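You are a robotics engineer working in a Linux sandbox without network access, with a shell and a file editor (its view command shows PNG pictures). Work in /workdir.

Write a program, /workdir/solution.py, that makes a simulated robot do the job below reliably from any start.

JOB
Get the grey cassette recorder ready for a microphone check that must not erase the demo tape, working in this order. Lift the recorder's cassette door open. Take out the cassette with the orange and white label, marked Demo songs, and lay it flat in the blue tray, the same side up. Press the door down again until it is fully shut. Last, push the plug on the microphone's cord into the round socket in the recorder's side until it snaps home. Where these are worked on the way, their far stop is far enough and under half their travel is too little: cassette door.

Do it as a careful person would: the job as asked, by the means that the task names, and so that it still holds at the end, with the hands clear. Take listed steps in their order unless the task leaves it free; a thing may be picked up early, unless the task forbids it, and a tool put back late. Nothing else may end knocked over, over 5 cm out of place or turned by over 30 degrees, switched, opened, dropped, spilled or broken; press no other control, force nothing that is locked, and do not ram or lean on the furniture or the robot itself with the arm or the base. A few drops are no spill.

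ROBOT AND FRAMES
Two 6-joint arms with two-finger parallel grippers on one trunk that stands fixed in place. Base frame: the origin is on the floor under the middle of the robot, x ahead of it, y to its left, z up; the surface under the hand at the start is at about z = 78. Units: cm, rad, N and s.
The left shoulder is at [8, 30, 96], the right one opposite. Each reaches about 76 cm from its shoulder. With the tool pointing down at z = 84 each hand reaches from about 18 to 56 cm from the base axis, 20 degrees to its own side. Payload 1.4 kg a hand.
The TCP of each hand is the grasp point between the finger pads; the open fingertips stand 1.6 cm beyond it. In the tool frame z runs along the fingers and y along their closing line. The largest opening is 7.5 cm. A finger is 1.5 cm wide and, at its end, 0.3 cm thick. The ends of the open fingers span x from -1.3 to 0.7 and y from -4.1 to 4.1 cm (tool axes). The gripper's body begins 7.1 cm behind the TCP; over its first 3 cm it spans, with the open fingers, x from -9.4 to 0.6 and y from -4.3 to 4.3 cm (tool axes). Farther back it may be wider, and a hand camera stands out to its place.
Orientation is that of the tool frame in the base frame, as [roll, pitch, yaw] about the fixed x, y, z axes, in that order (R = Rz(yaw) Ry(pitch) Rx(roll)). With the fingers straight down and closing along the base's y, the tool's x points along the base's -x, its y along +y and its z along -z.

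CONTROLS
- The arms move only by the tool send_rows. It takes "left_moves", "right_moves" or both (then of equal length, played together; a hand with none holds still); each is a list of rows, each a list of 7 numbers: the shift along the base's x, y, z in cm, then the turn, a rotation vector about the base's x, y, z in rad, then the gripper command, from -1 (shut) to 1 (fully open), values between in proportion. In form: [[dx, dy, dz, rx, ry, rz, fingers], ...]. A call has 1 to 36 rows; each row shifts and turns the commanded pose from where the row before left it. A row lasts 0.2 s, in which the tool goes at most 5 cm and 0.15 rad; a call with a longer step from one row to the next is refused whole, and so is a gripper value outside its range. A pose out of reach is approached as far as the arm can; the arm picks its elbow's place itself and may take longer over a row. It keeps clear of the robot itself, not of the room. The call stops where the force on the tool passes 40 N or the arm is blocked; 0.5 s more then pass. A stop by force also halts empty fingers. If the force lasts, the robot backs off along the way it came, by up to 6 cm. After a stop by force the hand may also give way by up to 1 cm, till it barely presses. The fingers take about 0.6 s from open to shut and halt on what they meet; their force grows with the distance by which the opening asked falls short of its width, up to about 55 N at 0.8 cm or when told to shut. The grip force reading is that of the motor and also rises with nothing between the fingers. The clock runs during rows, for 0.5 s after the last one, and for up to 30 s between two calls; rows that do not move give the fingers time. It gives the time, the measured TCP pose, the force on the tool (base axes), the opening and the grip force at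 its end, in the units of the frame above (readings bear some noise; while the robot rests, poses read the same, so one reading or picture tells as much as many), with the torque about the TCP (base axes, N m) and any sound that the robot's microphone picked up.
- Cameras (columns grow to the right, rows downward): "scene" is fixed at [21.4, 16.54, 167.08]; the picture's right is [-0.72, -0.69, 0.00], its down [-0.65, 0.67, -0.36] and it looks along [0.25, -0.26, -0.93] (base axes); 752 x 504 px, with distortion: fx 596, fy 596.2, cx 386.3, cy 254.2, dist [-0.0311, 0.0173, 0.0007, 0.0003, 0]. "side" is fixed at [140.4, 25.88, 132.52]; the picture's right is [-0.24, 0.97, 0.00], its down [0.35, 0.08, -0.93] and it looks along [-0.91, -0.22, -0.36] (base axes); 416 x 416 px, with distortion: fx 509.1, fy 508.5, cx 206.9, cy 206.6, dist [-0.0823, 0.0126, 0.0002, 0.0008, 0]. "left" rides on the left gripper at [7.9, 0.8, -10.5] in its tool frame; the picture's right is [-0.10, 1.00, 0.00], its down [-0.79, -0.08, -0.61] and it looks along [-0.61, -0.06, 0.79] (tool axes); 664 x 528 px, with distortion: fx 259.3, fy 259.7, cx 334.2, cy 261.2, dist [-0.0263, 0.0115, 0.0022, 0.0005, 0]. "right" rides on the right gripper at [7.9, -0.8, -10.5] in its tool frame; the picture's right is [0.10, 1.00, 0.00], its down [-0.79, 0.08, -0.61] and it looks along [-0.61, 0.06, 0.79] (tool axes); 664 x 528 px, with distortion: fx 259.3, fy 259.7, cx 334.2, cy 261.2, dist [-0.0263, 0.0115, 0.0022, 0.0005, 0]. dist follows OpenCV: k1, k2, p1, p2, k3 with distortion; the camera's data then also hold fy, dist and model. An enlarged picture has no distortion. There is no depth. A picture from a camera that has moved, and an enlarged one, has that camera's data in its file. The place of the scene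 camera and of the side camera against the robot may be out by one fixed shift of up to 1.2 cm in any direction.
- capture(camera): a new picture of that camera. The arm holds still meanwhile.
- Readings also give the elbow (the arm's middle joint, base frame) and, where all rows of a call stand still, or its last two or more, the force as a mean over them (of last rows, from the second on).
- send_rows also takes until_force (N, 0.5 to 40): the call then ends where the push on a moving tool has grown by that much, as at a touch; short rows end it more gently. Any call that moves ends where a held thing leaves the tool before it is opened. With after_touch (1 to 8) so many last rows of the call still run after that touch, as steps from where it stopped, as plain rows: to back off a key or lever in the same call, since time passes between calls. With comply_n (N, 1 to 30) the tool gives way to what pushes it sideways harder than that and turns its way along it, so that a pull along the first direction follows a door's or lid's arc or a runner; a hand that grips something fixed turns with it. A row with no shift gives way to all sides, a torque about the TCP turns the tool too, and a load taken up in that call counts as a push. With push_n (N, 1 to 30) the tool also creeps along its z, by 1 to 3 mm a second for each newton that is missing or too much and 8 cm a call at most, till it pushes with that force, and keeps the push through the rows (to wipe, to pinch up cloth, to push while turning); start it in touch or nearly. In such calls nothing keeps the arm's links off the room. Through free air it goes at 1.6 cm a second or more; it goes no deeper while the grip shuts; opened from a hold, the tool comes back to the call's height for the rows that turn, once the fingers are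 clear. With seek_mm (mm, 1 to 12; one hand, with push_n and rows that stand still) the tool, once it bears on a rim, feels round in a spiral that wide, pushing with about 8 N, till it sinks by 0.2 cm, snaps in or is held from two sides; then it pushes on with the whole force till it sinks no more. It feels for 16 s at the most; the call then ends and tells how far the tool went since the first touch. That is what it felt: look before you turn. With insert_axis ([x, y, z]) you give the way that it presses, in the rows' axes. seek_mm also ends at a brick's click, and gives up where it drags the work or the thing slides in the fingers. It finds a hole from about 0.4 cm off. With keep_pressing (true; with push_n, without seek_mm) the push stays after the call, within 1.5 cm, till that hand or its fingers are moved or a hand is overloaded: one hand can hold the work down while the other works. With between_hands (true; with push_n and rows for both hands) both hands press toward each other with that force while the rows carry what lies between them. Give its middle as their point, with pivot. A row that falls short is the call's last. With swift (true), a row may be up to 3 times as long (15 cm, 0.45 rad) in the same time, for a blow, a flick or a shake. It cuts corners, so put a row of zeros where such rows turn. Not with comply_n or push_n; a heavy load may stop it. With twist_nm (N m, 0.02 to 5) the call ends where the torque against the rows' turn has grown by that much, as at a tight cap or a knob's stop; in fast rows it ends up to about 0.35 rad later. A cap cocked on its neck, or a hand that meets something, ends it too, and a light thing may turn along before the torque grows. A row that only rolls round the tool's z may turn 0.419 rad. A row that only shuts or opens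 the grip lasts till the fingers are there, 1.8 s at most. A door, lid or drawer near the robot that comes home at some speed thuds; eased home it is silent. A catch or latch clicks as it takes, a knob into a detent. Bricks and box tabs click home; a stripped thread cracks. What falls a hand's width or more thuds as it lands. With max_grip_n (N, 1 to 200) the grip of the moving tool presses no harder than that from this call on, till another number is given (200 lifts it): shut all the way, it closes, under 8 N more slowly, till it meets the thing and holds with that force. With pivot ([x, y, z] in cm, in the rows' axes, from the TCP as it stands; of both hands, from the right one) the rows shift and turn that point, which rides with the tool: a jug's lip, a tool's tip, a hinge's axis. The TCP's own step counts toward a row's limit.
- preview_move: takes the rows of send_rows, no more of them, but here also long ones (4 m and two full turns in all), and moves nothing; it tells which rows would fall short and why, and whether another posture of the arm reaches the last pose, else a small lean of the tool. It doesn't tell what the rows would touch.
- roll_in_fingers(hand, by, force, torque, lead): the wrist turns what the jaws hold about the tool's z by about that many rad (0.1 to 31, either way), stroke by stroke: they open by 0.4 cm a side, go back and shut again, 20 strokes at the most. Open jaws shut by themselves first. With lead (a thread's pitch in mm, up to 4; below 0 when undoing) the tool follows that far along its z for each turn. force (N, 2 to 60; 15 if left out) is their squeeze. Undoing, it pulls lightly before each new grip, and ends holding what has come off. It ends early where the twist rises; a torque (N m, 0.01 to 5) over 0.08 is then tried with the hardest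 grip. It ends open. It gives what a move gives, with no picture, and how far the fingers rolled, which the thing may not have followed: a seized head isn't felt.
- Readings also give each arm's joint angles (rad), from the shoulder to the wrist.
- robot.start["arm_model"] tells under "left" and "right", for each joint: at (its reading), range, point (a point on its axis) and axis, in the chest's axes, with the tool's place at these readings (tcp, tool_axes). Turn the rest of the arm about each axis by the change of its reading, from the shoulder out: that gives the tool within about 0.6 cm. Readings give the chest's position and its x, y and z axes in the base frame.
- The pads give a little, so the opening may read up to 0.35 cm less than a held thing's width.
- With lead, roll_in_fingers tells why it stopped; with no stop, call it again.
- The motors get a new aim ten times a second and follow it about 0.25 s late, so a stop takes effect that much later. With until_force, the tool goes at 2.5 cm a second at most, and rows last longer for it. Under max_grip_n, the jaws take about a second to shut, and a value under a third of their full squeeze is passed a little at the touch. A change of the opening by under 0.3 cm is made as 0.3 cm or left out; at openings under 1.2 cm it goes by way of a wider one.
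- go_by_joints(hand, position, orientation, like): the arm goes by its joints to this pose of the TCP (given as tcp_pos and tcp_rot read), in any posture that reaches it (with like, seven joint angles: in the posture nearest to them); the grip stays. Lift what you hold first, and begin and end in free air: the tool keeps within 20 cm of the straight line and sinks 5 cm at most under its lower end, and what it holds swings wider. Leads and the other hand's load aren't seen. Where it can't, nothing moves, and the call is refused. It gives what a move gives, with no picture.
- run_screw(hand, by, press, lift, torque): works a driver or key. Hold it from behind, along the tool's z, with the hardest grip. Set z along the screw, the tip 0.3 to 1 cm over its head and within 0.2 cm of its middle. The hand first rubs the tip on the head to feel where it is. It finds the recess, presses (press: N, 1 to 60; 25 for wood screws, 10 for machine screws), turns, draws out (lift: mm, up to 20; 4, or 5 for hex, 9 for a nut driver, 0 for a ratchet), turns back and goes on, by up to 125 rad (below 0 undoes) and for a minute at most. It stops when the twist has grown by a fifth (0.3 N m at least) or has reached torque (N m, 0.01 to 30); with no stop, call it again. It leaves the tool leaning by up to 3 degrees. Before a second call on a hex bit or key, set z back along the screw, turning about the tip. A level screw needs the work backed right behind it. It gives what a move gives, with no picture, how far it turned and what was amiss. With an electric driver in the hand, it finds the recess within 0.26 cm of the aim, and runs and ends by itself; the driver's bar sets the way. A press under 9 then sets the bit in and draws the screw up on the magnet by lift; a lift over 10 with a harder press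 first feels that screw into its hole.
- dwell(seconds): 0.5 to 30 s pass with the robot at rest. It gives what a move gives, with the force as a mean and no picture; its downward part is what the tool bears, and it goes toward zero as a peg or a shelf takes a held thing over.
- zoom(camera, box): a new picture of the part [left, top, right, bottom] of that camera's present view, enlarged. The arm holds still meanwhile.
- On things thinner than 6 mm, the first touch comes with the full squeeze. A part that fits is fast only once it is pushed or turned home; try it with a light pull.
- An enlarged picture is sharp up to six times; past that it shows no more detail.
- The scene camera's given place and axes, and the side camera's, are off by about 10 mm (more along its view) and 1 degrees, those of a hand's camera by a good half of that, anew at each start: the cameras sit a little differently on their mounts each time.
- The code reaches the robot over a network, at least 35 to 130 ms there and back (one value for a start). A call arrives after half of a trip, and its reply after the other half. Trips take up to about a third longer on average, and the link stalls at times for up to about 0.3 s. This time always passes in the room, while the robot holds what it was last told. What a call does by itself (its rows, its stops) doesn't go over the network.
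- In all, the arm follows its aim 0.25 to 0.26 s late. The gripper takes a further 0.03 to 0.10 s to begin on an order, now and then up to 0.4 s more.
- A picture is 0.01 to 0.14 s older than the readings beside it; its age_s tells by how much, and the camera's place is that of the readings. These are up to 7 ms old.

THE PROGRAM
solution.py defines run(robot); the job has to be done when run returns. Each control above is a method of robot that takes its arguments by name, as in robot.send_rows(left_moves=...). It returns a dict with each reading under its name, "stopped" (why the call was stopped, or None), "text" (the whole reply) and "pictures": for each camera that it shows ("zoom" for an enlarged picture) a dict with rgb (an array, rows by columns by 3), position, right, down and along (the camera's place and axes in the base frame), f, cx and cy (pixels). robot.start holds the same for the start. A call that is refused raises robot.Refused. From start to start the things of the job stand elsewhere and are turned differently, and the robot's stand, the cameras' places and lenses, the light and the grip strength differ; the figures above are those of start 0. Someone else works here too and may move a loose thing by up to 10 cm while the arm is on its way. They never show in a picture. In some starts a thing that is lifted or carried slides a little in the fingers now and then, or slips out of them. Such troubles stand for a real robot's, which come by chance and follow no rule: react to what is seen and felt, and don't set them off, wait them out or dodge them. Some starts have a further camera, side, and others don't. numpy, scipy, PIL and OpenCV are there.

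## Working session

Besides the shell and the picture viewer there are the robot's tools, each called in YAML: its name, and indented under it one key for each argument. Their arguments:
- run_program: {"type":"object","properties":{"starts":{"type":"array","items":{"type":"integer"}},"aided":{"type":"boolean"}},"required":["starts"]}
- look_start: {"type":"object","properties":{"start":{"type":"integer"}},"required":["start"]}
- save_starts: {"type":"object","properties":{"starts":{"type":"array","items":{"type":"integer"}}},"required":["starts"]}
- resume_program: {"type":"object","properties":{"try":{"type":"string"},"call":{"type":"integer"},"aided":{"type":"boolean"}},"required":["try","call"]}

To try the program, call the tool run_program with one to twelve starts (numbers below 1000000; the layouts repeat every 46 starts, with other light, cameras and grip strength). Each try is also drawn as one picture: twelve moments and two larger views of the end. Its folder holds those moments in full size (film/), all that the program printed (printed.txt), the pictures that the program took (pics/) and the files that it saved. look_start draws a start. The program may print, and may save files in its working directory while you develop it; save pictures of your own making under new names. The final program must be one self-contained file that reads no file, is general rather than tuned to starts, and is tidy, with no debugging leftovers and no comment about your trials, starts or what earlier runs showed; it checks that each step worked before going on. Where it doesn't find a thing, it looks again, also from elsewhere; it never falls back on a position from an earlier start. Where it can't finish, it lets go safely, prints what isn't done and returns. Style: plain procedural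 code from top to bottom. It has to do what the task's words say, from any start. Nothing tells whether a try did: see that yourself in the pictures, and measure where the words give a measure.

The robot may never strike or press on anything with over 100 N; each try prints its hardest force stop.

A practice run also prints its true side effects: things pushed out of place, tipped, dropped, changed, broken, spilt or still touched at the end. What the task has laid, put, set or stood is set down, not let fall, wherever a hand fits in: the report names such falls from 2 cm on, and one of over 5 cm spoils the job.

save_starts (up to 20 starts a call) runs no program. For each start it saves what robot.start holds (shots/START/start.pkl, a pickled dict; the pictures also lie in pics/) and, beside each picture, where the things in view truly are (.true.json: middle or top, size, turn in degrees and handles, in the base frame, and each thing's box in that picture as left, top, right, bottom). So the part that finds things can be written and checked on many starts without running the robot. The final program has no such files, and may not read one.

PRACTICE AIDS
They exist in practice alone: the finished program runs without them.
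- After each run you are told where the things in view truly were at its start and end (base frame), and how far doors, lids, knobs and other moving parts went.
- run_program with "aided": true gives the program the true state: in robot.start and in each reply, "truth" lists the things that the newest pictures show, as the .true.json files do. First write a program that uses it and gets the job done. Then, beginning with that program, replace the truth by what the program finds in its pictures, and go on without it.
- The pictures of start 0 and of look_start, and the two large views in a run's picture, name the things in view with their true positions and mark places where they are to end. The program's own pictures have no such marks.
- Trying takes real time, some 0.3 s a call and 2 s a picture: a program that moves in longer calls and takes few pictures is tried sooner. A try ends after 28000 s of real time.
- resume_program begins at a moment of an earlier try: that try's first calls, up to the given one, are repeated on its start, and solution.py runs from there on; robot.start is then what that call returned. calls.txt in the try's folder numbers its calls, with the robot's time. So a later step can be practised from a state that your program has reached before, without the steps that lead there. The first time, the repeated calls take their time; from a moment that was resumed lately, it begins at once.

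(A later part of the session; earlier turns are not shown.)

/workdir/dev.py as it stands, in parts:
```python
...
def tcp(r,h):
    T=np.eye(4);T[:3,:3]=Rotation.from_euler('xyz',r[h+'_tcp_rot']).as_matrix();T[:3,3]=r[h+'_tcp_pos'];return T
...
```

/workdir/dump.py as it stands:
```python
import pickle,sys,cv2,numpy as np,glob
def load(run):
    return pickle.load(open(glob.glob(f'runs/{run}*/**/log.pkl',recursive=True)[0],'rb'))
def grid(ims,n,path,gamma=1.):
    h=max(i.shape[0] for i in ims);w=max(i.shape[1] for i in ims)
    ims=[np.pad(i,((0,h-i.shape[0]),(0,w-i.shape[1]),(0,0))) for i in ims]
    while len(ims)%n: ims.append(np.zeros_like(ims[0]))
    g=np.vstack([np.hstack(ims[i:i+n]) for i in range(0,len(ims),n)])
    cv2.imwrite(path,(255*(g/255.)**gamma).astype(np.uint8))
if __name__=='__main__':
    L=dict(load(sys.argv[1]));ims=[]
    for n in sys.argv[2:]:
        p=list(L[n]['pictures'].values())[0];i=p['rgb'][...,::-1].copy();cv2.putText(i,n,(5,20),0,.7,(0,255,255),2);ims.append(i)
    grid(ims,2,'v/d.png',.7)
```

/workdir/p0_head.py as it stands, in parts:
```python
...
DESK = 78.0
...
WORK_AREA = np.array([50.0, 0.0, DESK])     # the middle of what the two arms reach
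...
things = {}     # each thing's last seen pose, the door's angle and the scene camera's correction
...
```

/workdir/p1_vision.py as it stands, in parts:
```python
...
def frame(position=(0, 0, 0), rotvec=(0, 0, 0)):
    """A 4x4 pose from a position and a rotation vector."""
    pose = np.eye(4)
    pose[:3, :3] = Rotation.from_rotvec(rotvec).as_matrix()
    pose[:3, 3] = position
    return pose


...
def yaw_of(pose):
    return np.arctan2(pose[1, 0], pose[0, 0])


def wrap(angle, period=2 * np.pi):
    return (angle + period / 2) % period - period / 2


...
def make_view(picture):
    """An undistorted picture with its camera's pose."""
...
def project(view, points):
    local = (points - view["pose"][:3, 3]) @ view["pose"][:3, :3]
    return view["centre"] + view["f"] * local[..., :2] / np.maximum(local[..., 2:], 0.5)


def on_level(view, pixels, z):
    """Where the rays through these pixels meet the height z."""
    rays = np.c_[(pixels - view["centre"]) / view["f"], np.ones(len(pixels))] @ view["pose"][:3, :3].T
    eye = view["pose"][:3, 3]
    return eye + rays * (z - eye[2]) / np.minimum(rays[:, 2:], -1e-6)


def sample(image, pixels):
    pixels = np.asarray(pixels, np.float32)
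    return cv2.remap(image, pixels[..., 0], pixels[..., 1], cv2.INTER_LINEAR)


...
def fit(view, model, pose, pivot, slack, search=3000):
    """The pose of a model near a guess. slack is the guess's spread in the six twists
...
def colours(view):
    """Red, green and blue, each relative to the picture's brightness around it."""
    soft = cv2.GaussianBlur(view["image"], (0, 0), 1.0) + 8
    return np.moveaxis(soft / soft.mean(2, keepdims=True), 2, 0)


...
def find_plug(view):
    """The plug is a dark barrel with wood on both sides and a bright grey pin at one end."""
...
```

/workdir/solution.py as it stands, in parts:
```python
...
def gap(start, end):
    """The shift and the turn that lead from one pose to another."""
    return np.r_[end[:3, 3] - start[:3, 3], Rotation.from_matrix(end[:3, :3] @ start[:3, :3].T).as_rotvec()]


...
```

```bash
cd /workdir && cat > t40.py <<'E'
from dev import *
import glob,os
def ent(d):
    f=open(d+'/log.pkl','rb')
    while True:
        try: yield pickle.load(f)
        except EOFError: return
for d in ['runs/071_start66','runs/034_start20','runs/035_start20']:
    L=[{k:v for k,v in e.items() if k!='view'} for e in ent(d)]
    for i,e in enumerate(L):
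        if e['tag']=='TEXT' and e['now'].get('heard') and ('pop' in e['now']['heard']):
            print(d,i)
            for j in range(max(i-4,0),min(i+1,len(L))):
                n=L[j]['now'];a=L[j]['arms']
                print('  ',j,L[j]['tag'],n['t'],n.get('heard'),np.array(n['left_tcp_pos']),np.degrees(n['left_tcp_rot']).round(1),'F',n['left_contact_force'],'T',n['left_torque'],'R',np.array(n['right_tcp_pos']),n['right_contact_force'])
                print('       J',n['left_joint angles'],'lead',gap(tcp(n,'left'),a['left']['command']).round(2), 'w',n['left_width'])
E
python3 t40.py
```

```text
runs/071_start66 81
   77 creep 324.9 None [60.42  3.07 80.4 ] [-141.9   29.1 -158.4] F [-7.5, 2.1, 2.9] T [-0.01, 0.04, 0.01] R [65.91 -0.78 83.59] [4.4, 2.6, 4.7]
       J [0.363, 0.981, 0.0, 1.304, 0.065, 1.372, 0.646] lead [ 1.52  0.26  0.2  -0.01 -0.05  0.03] w 1.07
   78 seat 326.4 None [60.45  2.94 80.31] [-141.1   27.3 -159.2] F [-19.0, 7.4, 9.7] T [-0.04, -0.27, 0.11] R [65.87 -0.79 83.57] [3.5, 2.4, 5.4]
       J [0.354, 1.002, 0.0, 1.267, 0.094, 1.33, 0.646] lead [ 2.09  0.38 -1.51  0.01 -0.08  0.05] w 1.07
   79 TEXT 334.5 snap [60.92  3.12 80.42] [-141.1   25.9 -160. ] F [-19.3, 8.6, 12.2] T [0.03, 0.04, 0.03] R [65.85 -0.8  83.57] [2.4, 1.8, 5.5]
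       J [0.342, 1.031, 0.0, 1.197, 0.157, 1.3, 0.637] lead [ 4.33  1.07 -0.22  0.02 -0.17  0.09] w 1.07
   80 creep 334.5 snap [60.92  3.12 80.42] [-141.1   25.9 -160. ] F [-19.3, 8.6, 12.2] T [0.03, 0.04, 0.03] R [65.85 -0.8  83.57] [2.4, 1.8, 5.5]
       J [0.342, 1.031, 0.0, 1.197, 0.157, 1.3, 0.637] lead [ 4.33  1.07 -0.22  0.02 -0.17  0.09] w 1.07
   81 TEXT 335.9 pop [60.7   3.05 80.51] [-141.1   25.4 -160.2] F [0.5, 0.8, 3.2] T [0.09, -0.06, 0.14] R [65.86 -0.79 83.59] [3.8, 1.8, 5.4]
       J [0.342, 1.026, 0.0, 1.199, 0.164, 1.293, 0.639] lead [ 1.    0.26 -0.13  0.01 -0.04  0.02] w 1.07
runs/034_start20 12
   8 creep 606.5 None [59.76  3.23 80.13] [-143.5   24.2 -163.1] F [-4.0, 0.6, 1.5] T [0.06, 0.07, 0.0] R [66.11 -0.57 83.56] [-0.6, -0.3, 6.0]
       J [0.344, 1.026, 0.0, 1.19, 0.223, 1.286, 0.604] lead [ 1.27  0.27  0.08 -0.01 -0.05  0.01] w 1.07
   9 creep 618.0 None [59.74  3.12 79.99] [-143.3   23.9 -163.2] F [-6.5, 2.1, 1.7] T [0.04, 0.01, 0.08] R [66.11 -0.57 83.56] [-0.2, -0.3, 6.5]
       J [0.344, 1.033, 0.0, 1.182, 0.227, 1.279, 0.604] lead [ 1.13  0.42 -0.08 -0.   -0.04  0.01] w 1.07
   10 TEXT 628.2 snap [59.66  3.21 80.78] [-143.    24.7 -162.4] F [-7.2, 1.5, -0.1] T [0.0, -0.14, 0.24] R [66.12 -0.56 83.57] [-0.4, 0.1, 6.0]
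       J [0.346, 1.002, 0.0, 1.216, 0.208, 1.292, 0.611] lead [ 0.42  0.12 -0.35 -0.   -0.01 -0.  ] w 1.07
   11 creep 628.2 snap [59.66  3.21 80.78] [-143.    24.7 -162.4] F [-7.2, 1.5, -0.1] T [0.0, -0.14, 0.24] R [66.12 -0.56 83.57] [-0.4, 0.1, 6.0]
       J [0.346, 1.002, 0.0, 1.216, 0.208, 1.292, 0.611] lead [ 0.42  0.12 -0.35 -0.   -0.01 -0.  ] w 1.07
   12 TEXT 632.0 pop [56.77  3.95 80.6 ] [-145.2   24.6 -163. ] F [3.6, -1.5, -2.0] T [-0.02, -0.11, 0.06] R [66.09 -0.53 83.56] [-0.6, 0.0, 5.8]
       J [0.36, 0.897, 0.0, 1.407, 0.147, 1.325, 0.611] lead [-0.49 -0.19  0.48 -0.01  0.   -0.02] w 1.07
runs/035_start20 49
   45 TEXT 654.8 snap [60.99  3.01 80.72] [-142.6   26.7 -160.3] F [-4.0, -0.2, 0.0] T [-0.09, -0.17, 0.15] R [66.86 -0.61 83.68] [-2.5, -0.9, 6.2]
       J [0.351, 1.028, 0.0, 1.18, 0.182, 1.332, 0.628] lead [ 0.14  0.08 -0.31  0.    0.   -0.  ] w 1.07
   46 creep 654.8 snap [60.99  3.01 80.72] [-142.6   26.7 -160.3] F [-4.0, -0.2, 0.0] T [-0.09, -0.17, 0.15] R [66.86 -0.61 83.68] [-2.5, -0.9, 6.2]
       J [0.351, 1.028, 0.0, 1.18, 0.182, 1.332, 0.628] lead [ 0.14  0.08 -0.31  0.    0.   -0.  ] w 1.07
   47 seat 656.3 None [61.03  2.9  80.49] [-142.    25.4 -161. ] F [-16.8, 7.0, 7.5] T [0.07, -0.32, 0.26] R [66.84 -0.62 83.65] [-2.1, -0.2, 6.0]
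       J [0.344, 1.049, 0.0, 1.147, 0.206, 1.299, 0.627] lead [ 0.7   0.19 -1.88  0.02 -0.02  0.01] w 1.07
   48 creep 672.8 None [62.34  3.03 80.45] [-141.6   24.2 -161.2] F [-24.4, 6.9, 11.3] T [-0.14, -0.01, 0.11] R [66.87 -0.65 83.63] [1.0, -0.1, 6.0]
       J [0.328, 1.121, 0.0, 1.005, 0.29, 1.271, 0.623] lead [ 5.61  3.2  -0.84  0.09 -0.21  0.14] w 1.07
   49 TEXT 695.1 pop [55.36  1.88 80.52] [-143.2   20.6 -162.1] F [-2.4, 0.3, -1.0] T [0.07, -0.16, 0.04] R [66.88 -0.62 83.65] [-0.8, 0.3, 5.5]
       J [0.389, 0.901, 0.0, 1.408, 0.155, 1.292, 0.681] lead [-0.43 -0.3   0.95 -0.02  0.02 -0.  ] w 1.07
```

```bash
cd /workdir && cat > t41.py <<'E'
from dev import *
import glob,os
def ent(d):
    f=open(d+'/log.pkl','rb')
    while True:
        try: yield pickle.load(f)
        except EOFError: return
for d in sorted(glob.glob('runs/061*')+glob.glob('runs/069*')+glob.glob('runs/07[01]*')):
    o=[]
    for i,e in enumerate(ent(d)):
        m=e['more']
        if e['tag']=='creep' and 'push_plug_home/' in m[-1]['by']:
            tr=m[-1]['trace']; o.append('push '+' '.join('%d/%d'%(100*a[1],a[2]) for a in tr[-6:])+' lead '+str(m[1][:3].round(1))+str(np.degrees(m[1][3:]).round()))
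        if e['tag']=='seat': o.append('seat %.2f'%m[0][0])
        if e['tag']=='pin': o.append('pin '+str(m[0][:3].round(2))+'%.0f'%np.degrees(m[0][4]))
        if e['tag']=='plug home': o.append('home %.2f %s'%(e['support'],m[0][:3].round(2)))
    print(d[5:],' | '.join(o))
E
python3 t41.py; python3 lg.py 071_start66 75 76 83 -n
```

```text
061_start20 pin [ 0.01 -0.03  0.11]0 | seat 3.51 | seat 3.46 | seat 3.33 | push 1/15 5/18 1/18 1/19 0/21 8/18 lead [ 4.1  1.1 -0.8][ 2. -9.  5.] | home 0.32 [ 0.04 -0.05 -0.01]
061_start23 pin [-0.01  0.02 -0.08]0 | seat 3.40 | seat 3.39 | seat 3.27 | push 5/17 10/18 2/17 1/18 7/21 lead [ 3.   0.4 -0.8][ 1. -8.  4.] | home 0.35 [ 0.03 -0.04 -0.04]
061_start24 pin [-0.01 -0.02  0.05]-0 | seat 2.70 | home 0.31 [ 0.02  0.   -0.01]
061_start25 pin [0.02 0.01 0.08]-1 | seat 2.76 | push 2/12 5/16 4/14 5/21 2/18 8/21 lead [ 3.3  0.5 -0.3][ 2. -7.  4.] | home 0.30 [ 0.03 -0.04 -0.02]
061_start31 pin [ 0.   -0.03  0.08]-0 | seat 2.70 | seat 2.97 | seat 2.90 | seat 2.77 | push 3/16 1/12 2/16 0/19 0/21 26/11 lead [4.6 0.9 1.7][ 2. -9.  6.] | pin [ 0.01 -0.03  0.14]-10 | seat 2.87 | push 1/16 1/19 0/18 0/17 4/19 1/15 lead [ 5.1  0.5 -0.1][  3. -10.   6.] | home 0.37 [-0.04 -0.03 -0.04]
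061_start35 pin [ 0.04 -0.03  0.18]-0 | seat 2.76 | push 1/15 2/12 2/16 1/16 1/21 9/22 lead [ 3.3  0.2 -0.6][ 2. -7.  4.] | home 0.33 [ 0.02 -0.01 -0.02]
069_start26 
069_start27 pin [0.04 0.01 0.13]-1 | seat 2.75 | push 0/15 3/11 7/16 3/21 0/17 2/17 lead [ 3.5  0.6 -0.9][ 3. -8.  4.] | home 0.32 [ 0.04 -0.01 -0.03]
069_start29 pin [ 0.   -0.03  0.06]-0 | seat 2.87 | home 0.33 [ 0.01 -0.01  0.  ]
069_start30 pin [0.04 0.03 0.1 ]-0 | seat 2.86 | home 0.33 [-0.01 -0.   -0.  ]
069_start32 pin [ 0.02 -0.03  0.11]-0 | seat 3.05 | push 0/16 5/15 8/18 2/15 1/16 2/17 lead [ 3.5  0.7 -0.7][ 2. -8.  5.] | home 0.35 [ 0.   -0.01 -0.02]
069_start33 
069_start34 
070_start26 pin [-0.01 -0.02  0.01]0 | seat 2.79 | push 2/14 3/16 4/15 1/19 2/15 4/22 lead [ 3.6  0.7 -0.6][ 3. -8.  5.] | home 0.33 [ 0.05 -0.03 -0.02]
070_start29 pin [ 0.   -0.03  0.06]-1 | seat 2.95 | push 4/13 6/15 2/16 3/16 2/18 3/18 lead [ 3.5  0.9 -0.4][ 3. -7.  5.] | home 0.34 [ 0.01 -0.02 -0.03]
070_start33 pin [0.03 0.01 0.1 ]-0 | seat 2.89 | push 5/15 3/18 6/17 2/19 2/18 3/19 lead [ 3.7  0.9 -0.4][ 3. -8.  5.] | home 0.33 [ 0.04 -0.03 -0.01]
070_start34 pin [-0.01  0.02 -0.05]-0 | seat 2.98 | push 1/14 4/10 0/13 3/16 0/18 2/20 lead [ 3.9  1.1 -0.5][ 4. -9.  5.] | home 0.34 [ 0.03 -0.02 -0.01]
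071_start47 pin [-0.01 -0.   -0.03]-2 | seat 3.04 | push 7/15 2/16 2/18 4/19 1/16 1/18 lead [ 4.2  1.2 -0.3][ 3. -8.  6.] | home 0.34 [ 0.02 -0.04 -0.05]
071_start50 pin [0.01 0.01 0.06]-0 | seat 2.84 | push 0/13 7/15 4/18 1/17 2/19 2/16 lead [ 3.3  0.6 -0.6][ 2. -8.  5.] | home 0.33 [ 0.04 -0.02 -0.03]
071_start53 pin [-0.02  0.04 -0.1 ]-0 | seat 2.93 | push 5/15 1/11 2/21 1/18 5/19 3/14 lead [ 4.1  1.1 -0.5][ 3. -9.  5.] | home 0.35 [ 0.02 -0.04 -0.04]
071_start56 pin [ 0.02 -0.04  0.17]-1 | seat 2.80 | push 2/13 4/14 9/15 2/14 0/20 7/19 lead [ 3.5  0.7 -0.3][ 2. -7.  4.] | home 0.34 [ 0.03 -0.04 -0.03]
071_start59 pin [0.03 0.01 0.12]0 | seat 2.96 | home 0.35 [-0.  0.  0.]
071_start64 pin [-0.02  0.01 -0.05]-0 | seat 2.81 | home 0.32 [-0.04  0.01  0.01]
071_start66 pin [-0.07  0.01 -0.21]0 | seat 3.50 | push 4/18 1/16 0/16 3/20 1/20 22/19 lead [ 4.3  1.1 -0.2][  1. -10.   5.] | home 0.26 [-1.86  0.03 -0.06]
071_start74 pin [ 0.03 -0.    0.13]0 | seat 2.95 | push 1/14 3/16 1/17 2/18 3/19 2/15 lead [ 3.6  0.5 -0.4][ 3. -7.  5.] | home 0.35 [ 0.03 -0.02 -0.04]
```

View /workdir/v/d.png

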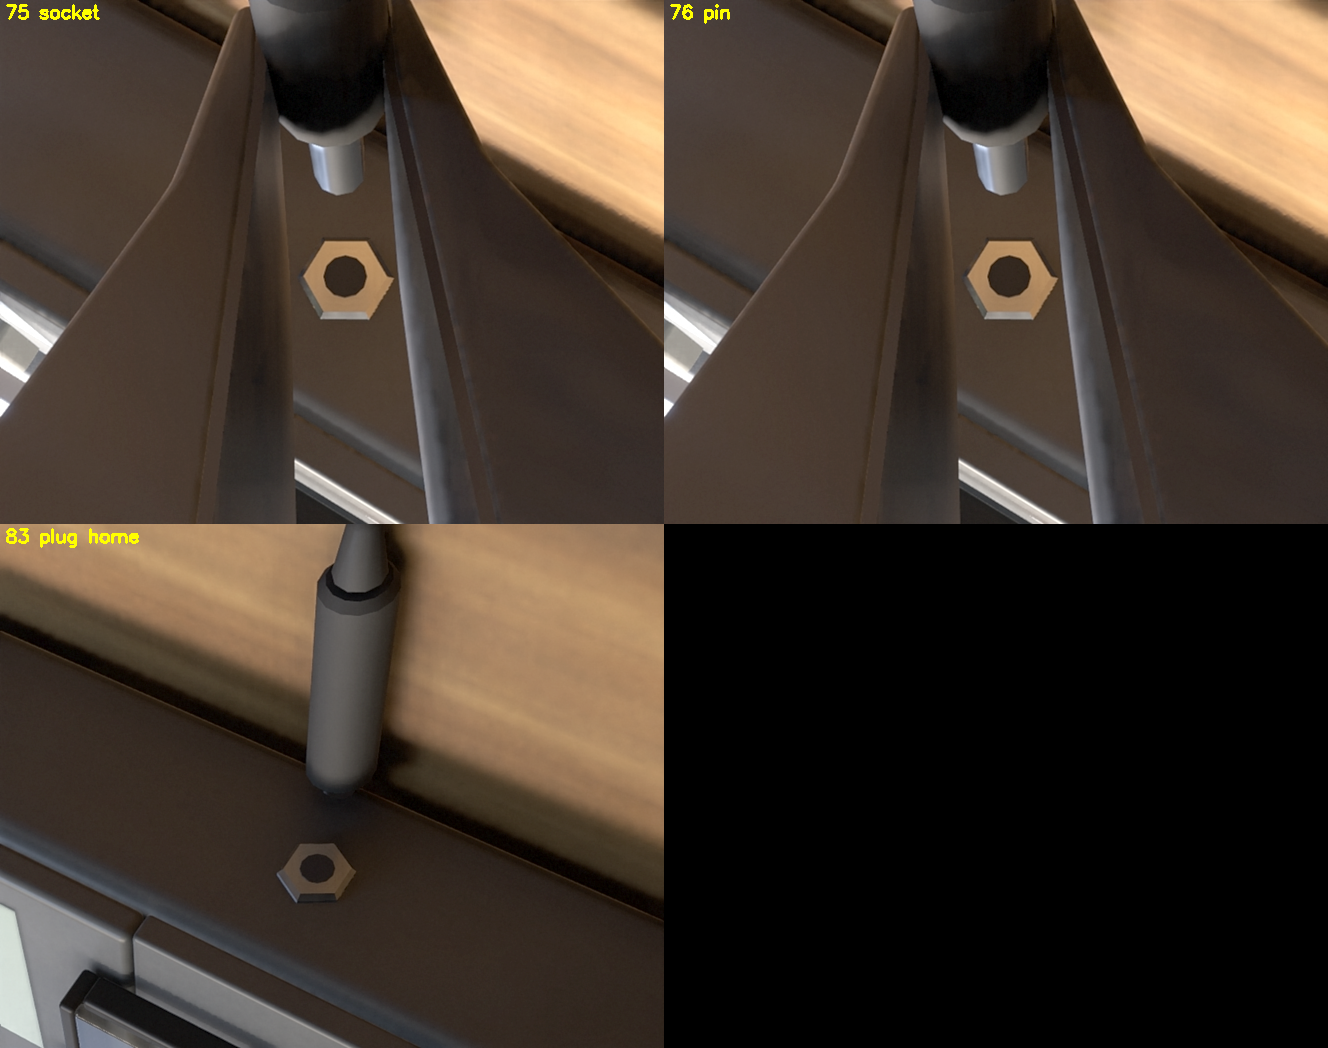

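```bash
cd /workdir && python3 lg.py 071_start59 65:82 | cut -c1-200; python3 lg.py 071_start74 49:58 | cut -c1-160; python3 lg.py 071_start50 17:23 | cut -c1-160
```

```text
65 t224.9 STEP plug the microphone in    
66 t224.9 plug scene [ 57.85 -21.54  78.6 ] y-134.1 0.20  
67 t228.7 look left [54.28  9.23 78.17] y1.0 0.76 [ 0.05  0.23 -0.08] [-0.2  0.6 -1. ]  
68 t228.7 plug left [70.37 18.71 78.6 ] y-0.9 0.28  
69 t235.3 look right [54.43  9.14 78.41] y-0.1 0.53 [ 0.03 -0.11 -0.18] [0.5 1.1 0. ]  
70 t235.3 plug right [37.17  9.37 78.6 ] y-11.6 0.32  
71 t238.7 look right [54.18  8.75 77.74] y-0.3 0.48 [-0.16  0.32  0.01] [ 0.3 -0.5  0.2]  
72 t238.7 plug right [ 51.93 -15.62  78.6 ] y-32.9 0.51  
73 t247.1 look left [54.06  9.43 78.16] y-0.6 0.60 [ 0.06 -0.24 -0.17] [-0.2 -0.9  0.6]  
74 t247.1 plug left [ 52.04 -16.53  78.6 ] y-32.5 0.45  
75 t254.8 recorder scene [54.07  9.2  78.01] y-0.1 0.76  
76 t254.8 STEP plug the microphone in    
77 t254.8 plug scene [ 57.85 -21.53  78.6 ] y-134.1 0.20  
78 t263.4 look left [54.46  9.07 78.03] y0.5 0.77 [-0.06  0.18  0.12] [ 0.1  0.9 -0.6]  
79 t263.4 plug left [58.18 26.55 78.6 ] y1.7 0.19  
80 t269.9 look right [54.06  9.67 78.29] y0.1 0.53 [ 0.13 -0.35 -0.05] [-0.2  0.5 -0.2]  
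81 t269.9 plug right [37.12  9.39 78.6 ] y-11.6 0.31  
49 t182.9 STEP lay the cassette in the tray    
50 t182.9 tray scene [69.39 -9.11 77.41] y-2.2 0.86  
51 t182.9 in tray  [-24.74  10.76   2.24] [  7.7   0.7 179.8]  
52 t182.9 plan  right 40.00 [ 3.73 -0.    1.23] y-0.0  
53 t189.1 look right [58.77  9.28 78.03] y-0.1 0.59 [0.17 0.05 0.14] [ 0.9  0.9 -0.2]  
54 t189.1 cassette right [45.03  2.53 78.5 ] y178.0 0.69  
55 t193.3 cassette near right [45.04  2.53 78.04] y178.0 0.16 [-0.01  0.    0.46] [-0.  -0.7 -0.1]  
56 t200.9 recorder scene [58.79  9.46 77.99] y-0.3 0.75  
57 t200.9 STEP lay the cassette in the tray    
17 t70.3 creep  [-0.12  0.26 -0.58] [0.8 0.7 0. ] [ 0.1   0.05 -2.71] [-1.   1.1  0.2] glide/set_down  
18 t77.4 look left [62.62  8.83 77.93] y-0.5 0.66 [ 0.35  0.28 -0.  ] [0.9 0.  0. ]  
19 t77.4 cassette left [66.55 20.86 83.26] y140.4 0.42  
20 t85.5 recorder scene [62.95  9.3  78.04] y-0.4 0.74  
21 t85.5 STEP clear the door    
22 t85.5 cassette scene [50.42  3.09 79.83] y-1.7 0.70  
```

```bash
cd /workdir; python3 lg.py 071_start59 82:96 | cut -c1-160; python3 lg.py 071_start59 66 68 70 72 -n
```

```text
82 t273.0 look right [54.12  8.73 77.83] y-0.3 0.49 [-0.14  0.39 -0.02] [ 0.2 -0.6  0.2]  
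83 t273.0 plug right [ 56.9  -23.43  78.6 ] y-123.2 0.36  
84 t276.8 look right [54.16  9.92 78.19] y0.3 0.60 [-0.06 -0.52 -0.08] [-0.5  0.2 -0.3]  
85 t276.8 plug right [37.41  9.38 78.6 ] y-9.3 0.48  
86 t283.7 look left [53.64  9.54 77.73] y0.1 0.75 [ 0.37 -0.05  0.1 ] [-0.6 -0.3 -0.2]  
87 t283.7 plug left [37.68  9.35 78.6 ] y-10.3 0.67  
88 t287.9 look left [54.48  9.06 77.98] y-0.7 0.73 [-0.23 -0.2   0.26] [0.7 0.8 0.6]  
89 t287.9 plug left [37.7   9.29 78.6 ] y-9.7 0.73  
90 t291.3 plug near left [37.7   9.25 78.6 ] y-9.7 0.59 [0.   0.04 0.  ] [0.  0.  0.1]  
91 t298.0 creep  [ 0.07  0.   -0.04] [-0.   0.1 -0. ] [-0.39  0.12 -0.59] [ 0.3  0.2 -0.1] glide/pick_plug  
92 t308.2 look right [54.12  9.31 78.09] y-0.5 0.53 [ 0.08 -0.11 -0.07] [-0.   0.3  0.4]  
93 t330.2 creep  [-0.26 -0.29 -1.77] [-1.2  1.1 -0. ] [-3.34 -2.44 -6.11] [-7.9  9.6 -0.8] hold_recorder/insert_plug  
94 t331.4 pressing  [0.16 0.07 0.17] [-1.   1.   0.1] [-3.26 -2.49 -5.72] [-7.7  9.4 -0.6]  
95 t331.4 look left [54.01  8.94 77.94] y-1.2 0.64 [-0.05 -0.06 -0.24] [ 0.3 -1.1  1.1]  
```

View /workdir/v/d.png

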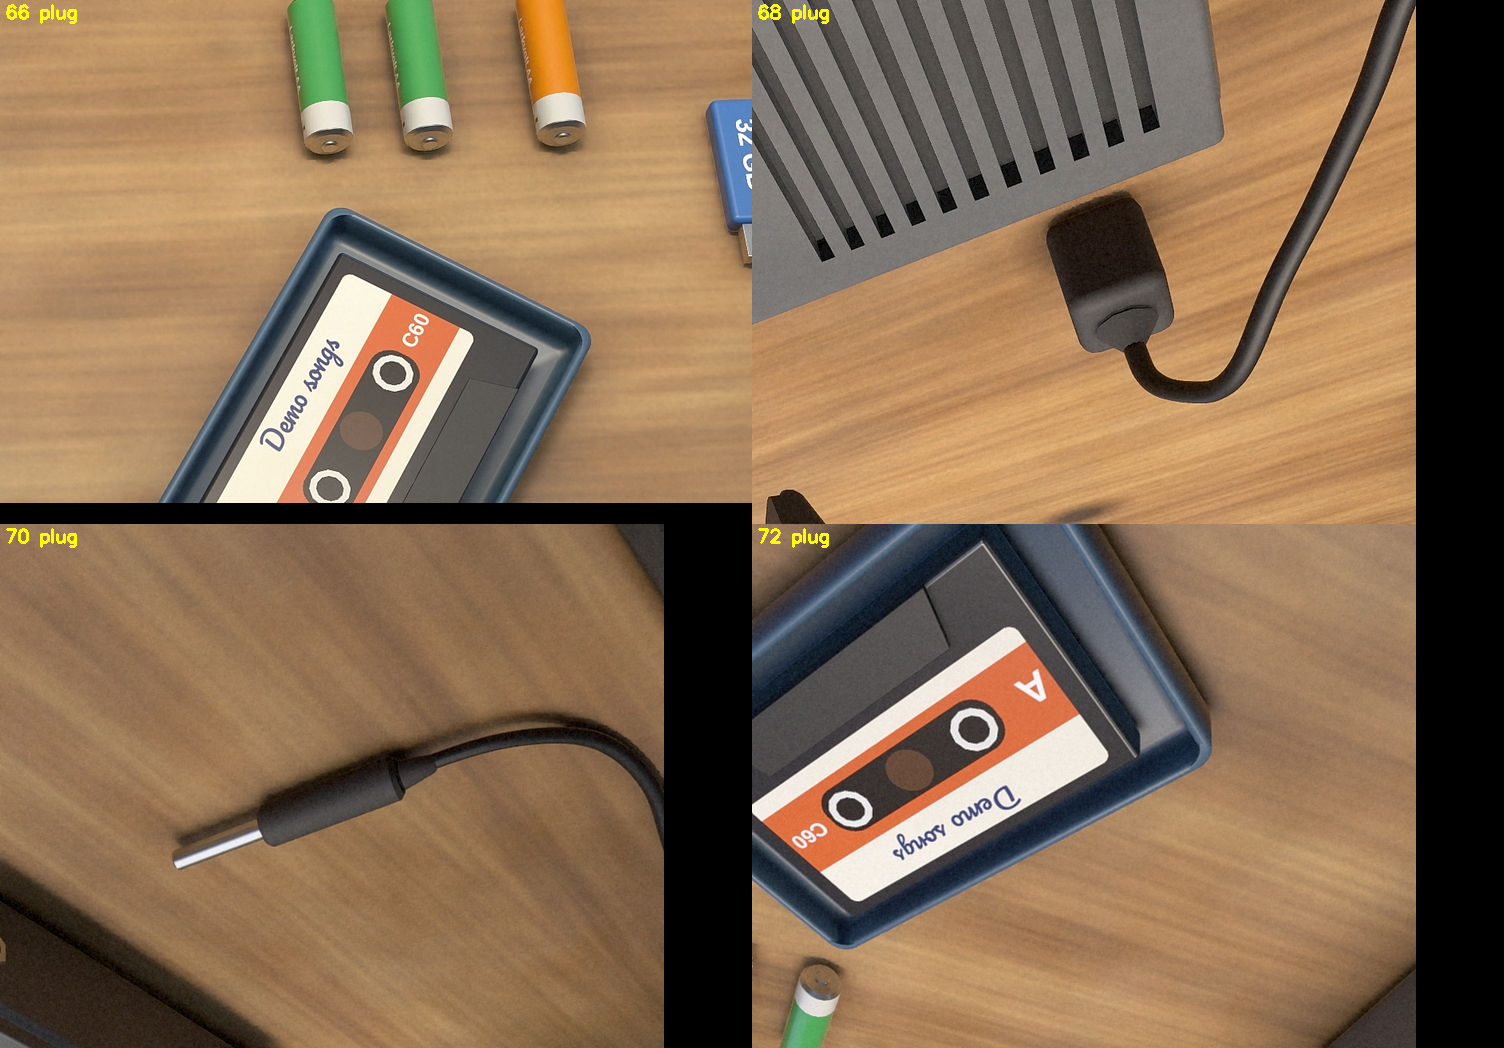

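```bash
cd /workdir && ls runs/071_start59/pics | tr '\n' ' ' | cut -c1-1500; grep -n capture runs/071_start59/calls.txt | sed -n '18,30p'
```

```text
000_left.json 000_left.png 000_right.json 000_right.png 000_scene.json 000_scene.png 000_side.json 000_side.png 002_left.json 002_left.png 003_zoom.json 003_zoom.png 005_right.json 005_right.png 006_zoom.json 006_zoom.png 007_scene.json 007_scene.png 008_zoom.json 008_zoom.png 012_left.json 012_left.png 017_right.json 017_right.png 020_scene.json 020_scene.png 021_zoom.json 021_zoom.png 022_scene.json 022_scene.png 024_left.json 024_left.png 025_zoom.json 025_zoom.png 028_left.json 028_left.png 048_left.json 048_left.png 050_left.json 050_left.png 079_left.json 079_left.png 080_zoom.json 080_zoom.png 086_right.json 086_right.png 090_right.json 090_right.png 153_right.json 153_right.png 157_scene.json 157_scene.png 158_zoom.json 158_zoom.png 159_scene.json 159_scene.png 160_zoom.json 160_zoom.png 163_right.json 163_right.png 164_zoom.json 164_zoom.png 167_right.json 167_right.png 184_right.json 184_right.png 185_zoom.json 185_zoom.png 188_right.json 188_right.png 215_right.json 215_right.png 216_zoom.json 216_zoom.png 217_zoom.json 217_zoom.png 221_left.json 221_left.png 247_left.json 247_left.png 250_scene.json 250_scene.png 251_zoom.json 251_zoom.png 252_scene.json 252_scene.png 253_zoom.json 253_zoom.png 255_left.json 255_left.png 256_zoom.json 256_zoom.png 259_right.json 259_right.png 260_zoom.json 260_zoom.png 263_right.json 263_right.png 264_zoom.json 264_zoom.png 268_left.json 268_left.png 269_zoom.json 269_zoom.png 274_scene.json 274_scene.png 275_zoom.json 275_zoom.pn
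141:141 146.6 s capture
144:144 149.7 s capture
160:160 166.3 s capture
163:163 168.3 s capture
188:188 190.7 s capture
194:194 197.9 s capture
218:218 220.8 s capture
220:220 225.0 s capture
222:222 225.4 s capture
225:225 228.8 s capture
229:229 235.4 s capture
232:232 238.8 s capture
237:237 247.2 s capture
```

View /workdir/runs/071_start59/pics/252_scene.png

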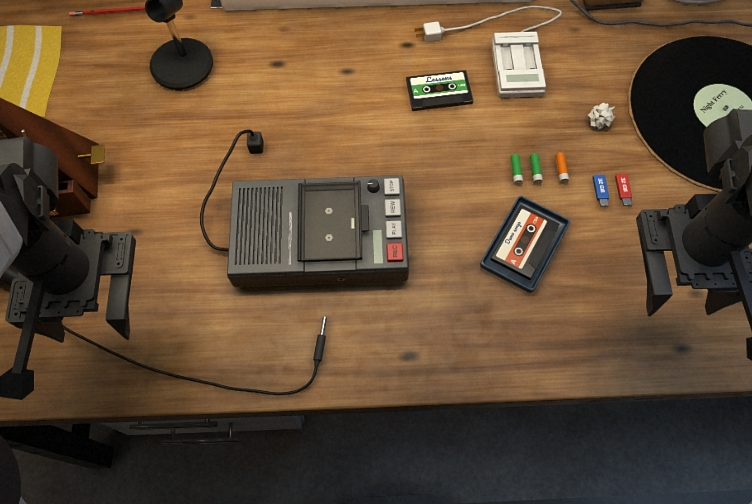

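```bash
cd /workdir && cat runs/071_start59/pics/252_scene.json | head -c 700; echo; cat dump.py | head -20; cat summ.py | head -20; cat > t42.py <<'E'
from dev import *
import glob,os
from PIL import Image
def ent(d):
    f=open(d+'/log.pkl','rb')
    while True:
        try: yield pickle.load(f)
        except EOFError: return
def picview(p):
    j=json.load(open(p[:-4]+'.json')); j['rgb']=np.array(Image.open(p).convert('RGB')); return make_view(j)
if __name__=='__main__':
  out=[]
  for d in sorted(glob.glob('runs/0[2-7]*')):
    if not os.path.exists(d+'/log.pkl'): continue
    E=None;P=None
    for e in ent(d):
        if e['tag'].startswith('STEP plug') and E is None: E=e
        if e['tag']=='plug near' and P is None and e['support']>.45: P=e['things'].get('plug')
    if E is None or P is None or 'scene camera' not in E['things']: continue
    # the first scene picture after that time
    sc=sorted(glob.glob(d+'/pics/*_scene.png'))
    best=None
    for p in sc:
        j=json.load(open(p[:-4]+'.json'))
        best=p if best is None or True else best
    out.append((d,sc,E['things'],P))
  pickle.dump(out,open('plugsets.pkl','wb')); print(len(out))
E
python3 t42.py
```

```text
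{"position": [12.75, 1.4, 166.2], "right": [-0.0434, -0.9991, 0.0], "down": [-0.9147, 0.0397, -0.4023], "along": [0.4019, -0.0174, -0.9155], "f": 661.3, "cx": 386.3, "cy": 254.2, "fy": 661.5, "dist": [-0.0311, 0.0173, 0.0007, 0.0003, 0], "model": "radial", "age_s": 0.097}
import pickle,sys,cv2,numpy as np,glob
def load(run):
    return pickle.load(open(glob.glob(f'runs/{run}*/**/log.pkl',recursive=True)[0],'rb'))
def grid(ims,n,path,gamma=1.):
    h=max(i.shape[0] for i in ims);w=max(i.shape[1] for i in ims)
    ims=[np.pad(i,((0,h-i.shape[0]),(0,w-i.shape[1]),(0,0))) for i in ims]
    while len(ims)%n: ims.append(np.zeros_like(ims[0]))
    g=np.vstack([np.hstack(ims[i:i+n]) for i in range(0,len(ims),n)])
    cv2.imwrite(path,(255*(g/255.)**gamma).astype(np.uint8))
if __name__=='__main__':
    L=dict(load(sys.argv[1]));ims=[]
    for n in sys.argv[2:]:
        p=list(L[n]['pictures'].values())[0];i=p['rgb'][...,::-1].copy();cv2.putText(i,n,(5,20),0,.7,(0,255,255),2);ims.append(i)
    grid(ims,2,'v/d.png',.7)
import json,pickle,glob,sys
import numpy as np
def things(s):
    out={}
    for f in sorted(glob.glob(f'shots/{s}/pics/*.true.json')):
        for t in json.load(open(f))['things']:
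            out.setdefault((t['name'],tuple(t['centre'])),t)
    return list(out.values())
if __name__=='__main__':
  names={}
  for s in range(36):
    d=pickle.load(open(f'shots/{s}/start.pkl','rb'))
    T=things(s)
    for t in T: names[t['name']]=names.get(t['name'],0)+1
    g=lambda n:[t for t in T if t['name']==n]
    line=f"{s:2d} cams={list(d['pictures'])[3:]} "
    for n in ['cassette recorder','cassette tape','blue battery tray','microphone plug','recorder microphone socket','microphone']:
        for t in g(n): line+=f"|{n.split()[-1][:4]} {t['centre']} {t.get('yaw')} "
    print(line)
    print('     ',d['left_tcp_pos'],d['right_tcp_pos'],d['chest position'],d['pictures']['scene']['position'],d['pictures']['scene']['along'],d['pictures']['scene']['f'],d['pictures']['scene']['rgb'].shape if 'rgb' in d['pictures']['scene'] else '', d['pictures']['left']['f'], d['pictures']['left']['rgb'].shape, [t['size'] for t in g('cassette recorder')+g('blue battery tray')+g('microphone plug')])
54
```

```bash
cd /workdir && cat > t43.py <<'E'
from t42 import *
import dev
S=pickle.load(open('plugsets.pkl','rb'))
def cases():
    for d,sc,th,P in S:
        for p in (sc[1],sc[-1]):
            v=picview(p); v['pose']=th['scene camera']@v['pose']; things.update(th)
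            yield p,v,P
def cands(view):
    grey = view["image"].mean(2)
    red, _, blue = colours(view)
    scale = view["f"] / max(1.1 * (view["pose"][2, 3] - DESK), 20)
    disc = lambda size: cv2.getStructuringElement(cv2.MORPH_ELLIPSE, (int(size * scale) | 1,) * 2)
    dark = np.log((cv2.morphologyEx(grey, cv2.MORPH_CLOSE, disc(2.5)) + 10) / (cv2.dilate(grey, disc(0.5)) + 10))
    dark = cv2.GaussianBlur(dark.clip(0), (0, 0), 0.8 * scale)
    peaks = (dark == cv2.dilate(dark, disc(1.0))) & (dark > 0.1) & (view["free"] > 0)
    spots = on_level(view, np.argwhere(peaks)[:, ::-1], DESK + 0.6)
    turns = np.array([frame(rotvec=(0, 0, yaw)) @ frame((x, y, 0)) for yaw in np.arange(0, 6.28, 0.06)
                      for x in (-0.4, 0.1, 0.6) for y in (-0.2, 0, 0.2)])
    lines = [((-1.3, 0), (1.3, 0)), ((2.4, 0), (3.7, 0)), ((-1.5, 1.3), (3.5, 1.1)), ((-1.5, -1.3), (3.5, -1.1))]
    points = np.c_[np.vstack([np.linspace(*line, 8) for line in lines]), np.zeros(32)]
    points = points @ np.swapaxes(turns[:, :3, :3], 1, 2) + turns[:, None, :3, 3]
    layers, guesses = np.dstack([np.log(grey + 10), red - blue]), []
    for spot in spots[norm(spots - WORK_AREA, axis=1) < 40]:
        values = sample(layers, project(view, spot + points)).reshape(-1, 4, 8, 2).mean(2)
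        light, warmth = values[..., 0], values[..., 1]
        rating = np.minimum(light[:, 1:].min(1) - light[:, 0], 2 * (warmth[:, 2:].min(1) - warmth[:, :2].max(1)))
        guesses.append((rating.max(), frame(spot) @ turns[rating.argmax()], values[rating.argmax()]))
    return sorted(guesses,key=lambda g:-g[0])
if __name__=='__main__':
  for p,v,P in cases():
    g=cands(v); ok=[i for i,x in enumerate(g) if norm(x[1][:2,3]-P[:2,3])<2.5]
    pose,s=find_plug(v); good=pose is not None and norm(pose[:2,3]-P[:2,3])<2.5 and abs(wrap(yaw_of(pose)-yaw_of(P)))<.3
    if not good or s<.4 or g[ok[0]][0]<.3:
        print(p[5:],'good' if good else 'BAD','%.2f'%s,'rank',ok[:1],'rating %.2f'%g[ok[0]][0] if ok else None,'others',[round(float(x[0]),2) for i,x in enumerate(g[:5]) if i not in ok],[(round(float(fit(v, plug_outline, x[1], x[1], (0.4, 0.2, 0, 0, 0, 0.08), search=200)[1]),2)) for x in g[:4]])
E
time python3 t43.py
```

```text
020_start3/pics/232_scene.png BAD 0.62 rank [3] rating 0.70 others [0.78, 0.75, 0.75, 0.63] [0.55, 0.27, 0.62, 0.7]
028_start19/pics/737_scene.png BAD 0.54 rank [19] rating 0.15 others [0.41, 0.38, 0.34, 0.34, 0.32] [0.52, 0.48, 0.54, 0.5]
031_start19/pics/393_scene.png BAD 0.48 rank [15] rating 0.15 others [0.37, 0.35, 0.33, 0.31, 0.25] [0.44, 0.48, 0.45, 0.44]
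031_start20/pics/714_scene.png BAD 0.67 rank [0] rating 0.60 others [0.47, 0.4, 0.37, 0.27] [0.67, 0.5, 0.48, 0.5]
035_start20/pics/835_scene.png BAD 0.67 rank [0] rating 0.62 others [0.49, 0.39, 0.37] [0.67, 0.66, 0.5, 0.5]
069_start26/pics/561_scene.png BAD 0.70 rank [0] rating 0.77 others [0.52, 0.48, 0.48, 0.47] [0.7, 0.51, 0.49, 0.45]
069_start33/pics/556_scene.png BAD 0.67 rank [0] rating 0.74 others [0.62, 0.52, 0.51, 0.5] [0.67, 0.55, 0.44, 0.39]
069_start34/pics/595_scene.png BAD 0.67 rank [0] rating 0.69 others [0.61, 0.57, 0.31, 0.27] [0.67, 0.44, 0.43, 0.43]
071_start59/pics/276_scene.png BAD 0.41 rank [3] rating 0.77 others [0.98, 0.94, 0.93, 0.61] [0.37, 0.34, 0.41, 0.7]
071_start66/pics/402_scene.png BAD 0.46 rank [] None others [0.6, 0.44, 0.44, 0.41, 0.39] [0.46, 0.32, 0.41, 0.33]
real	1m3.803s
user	1m2.331s
sys	0m1.727s
```

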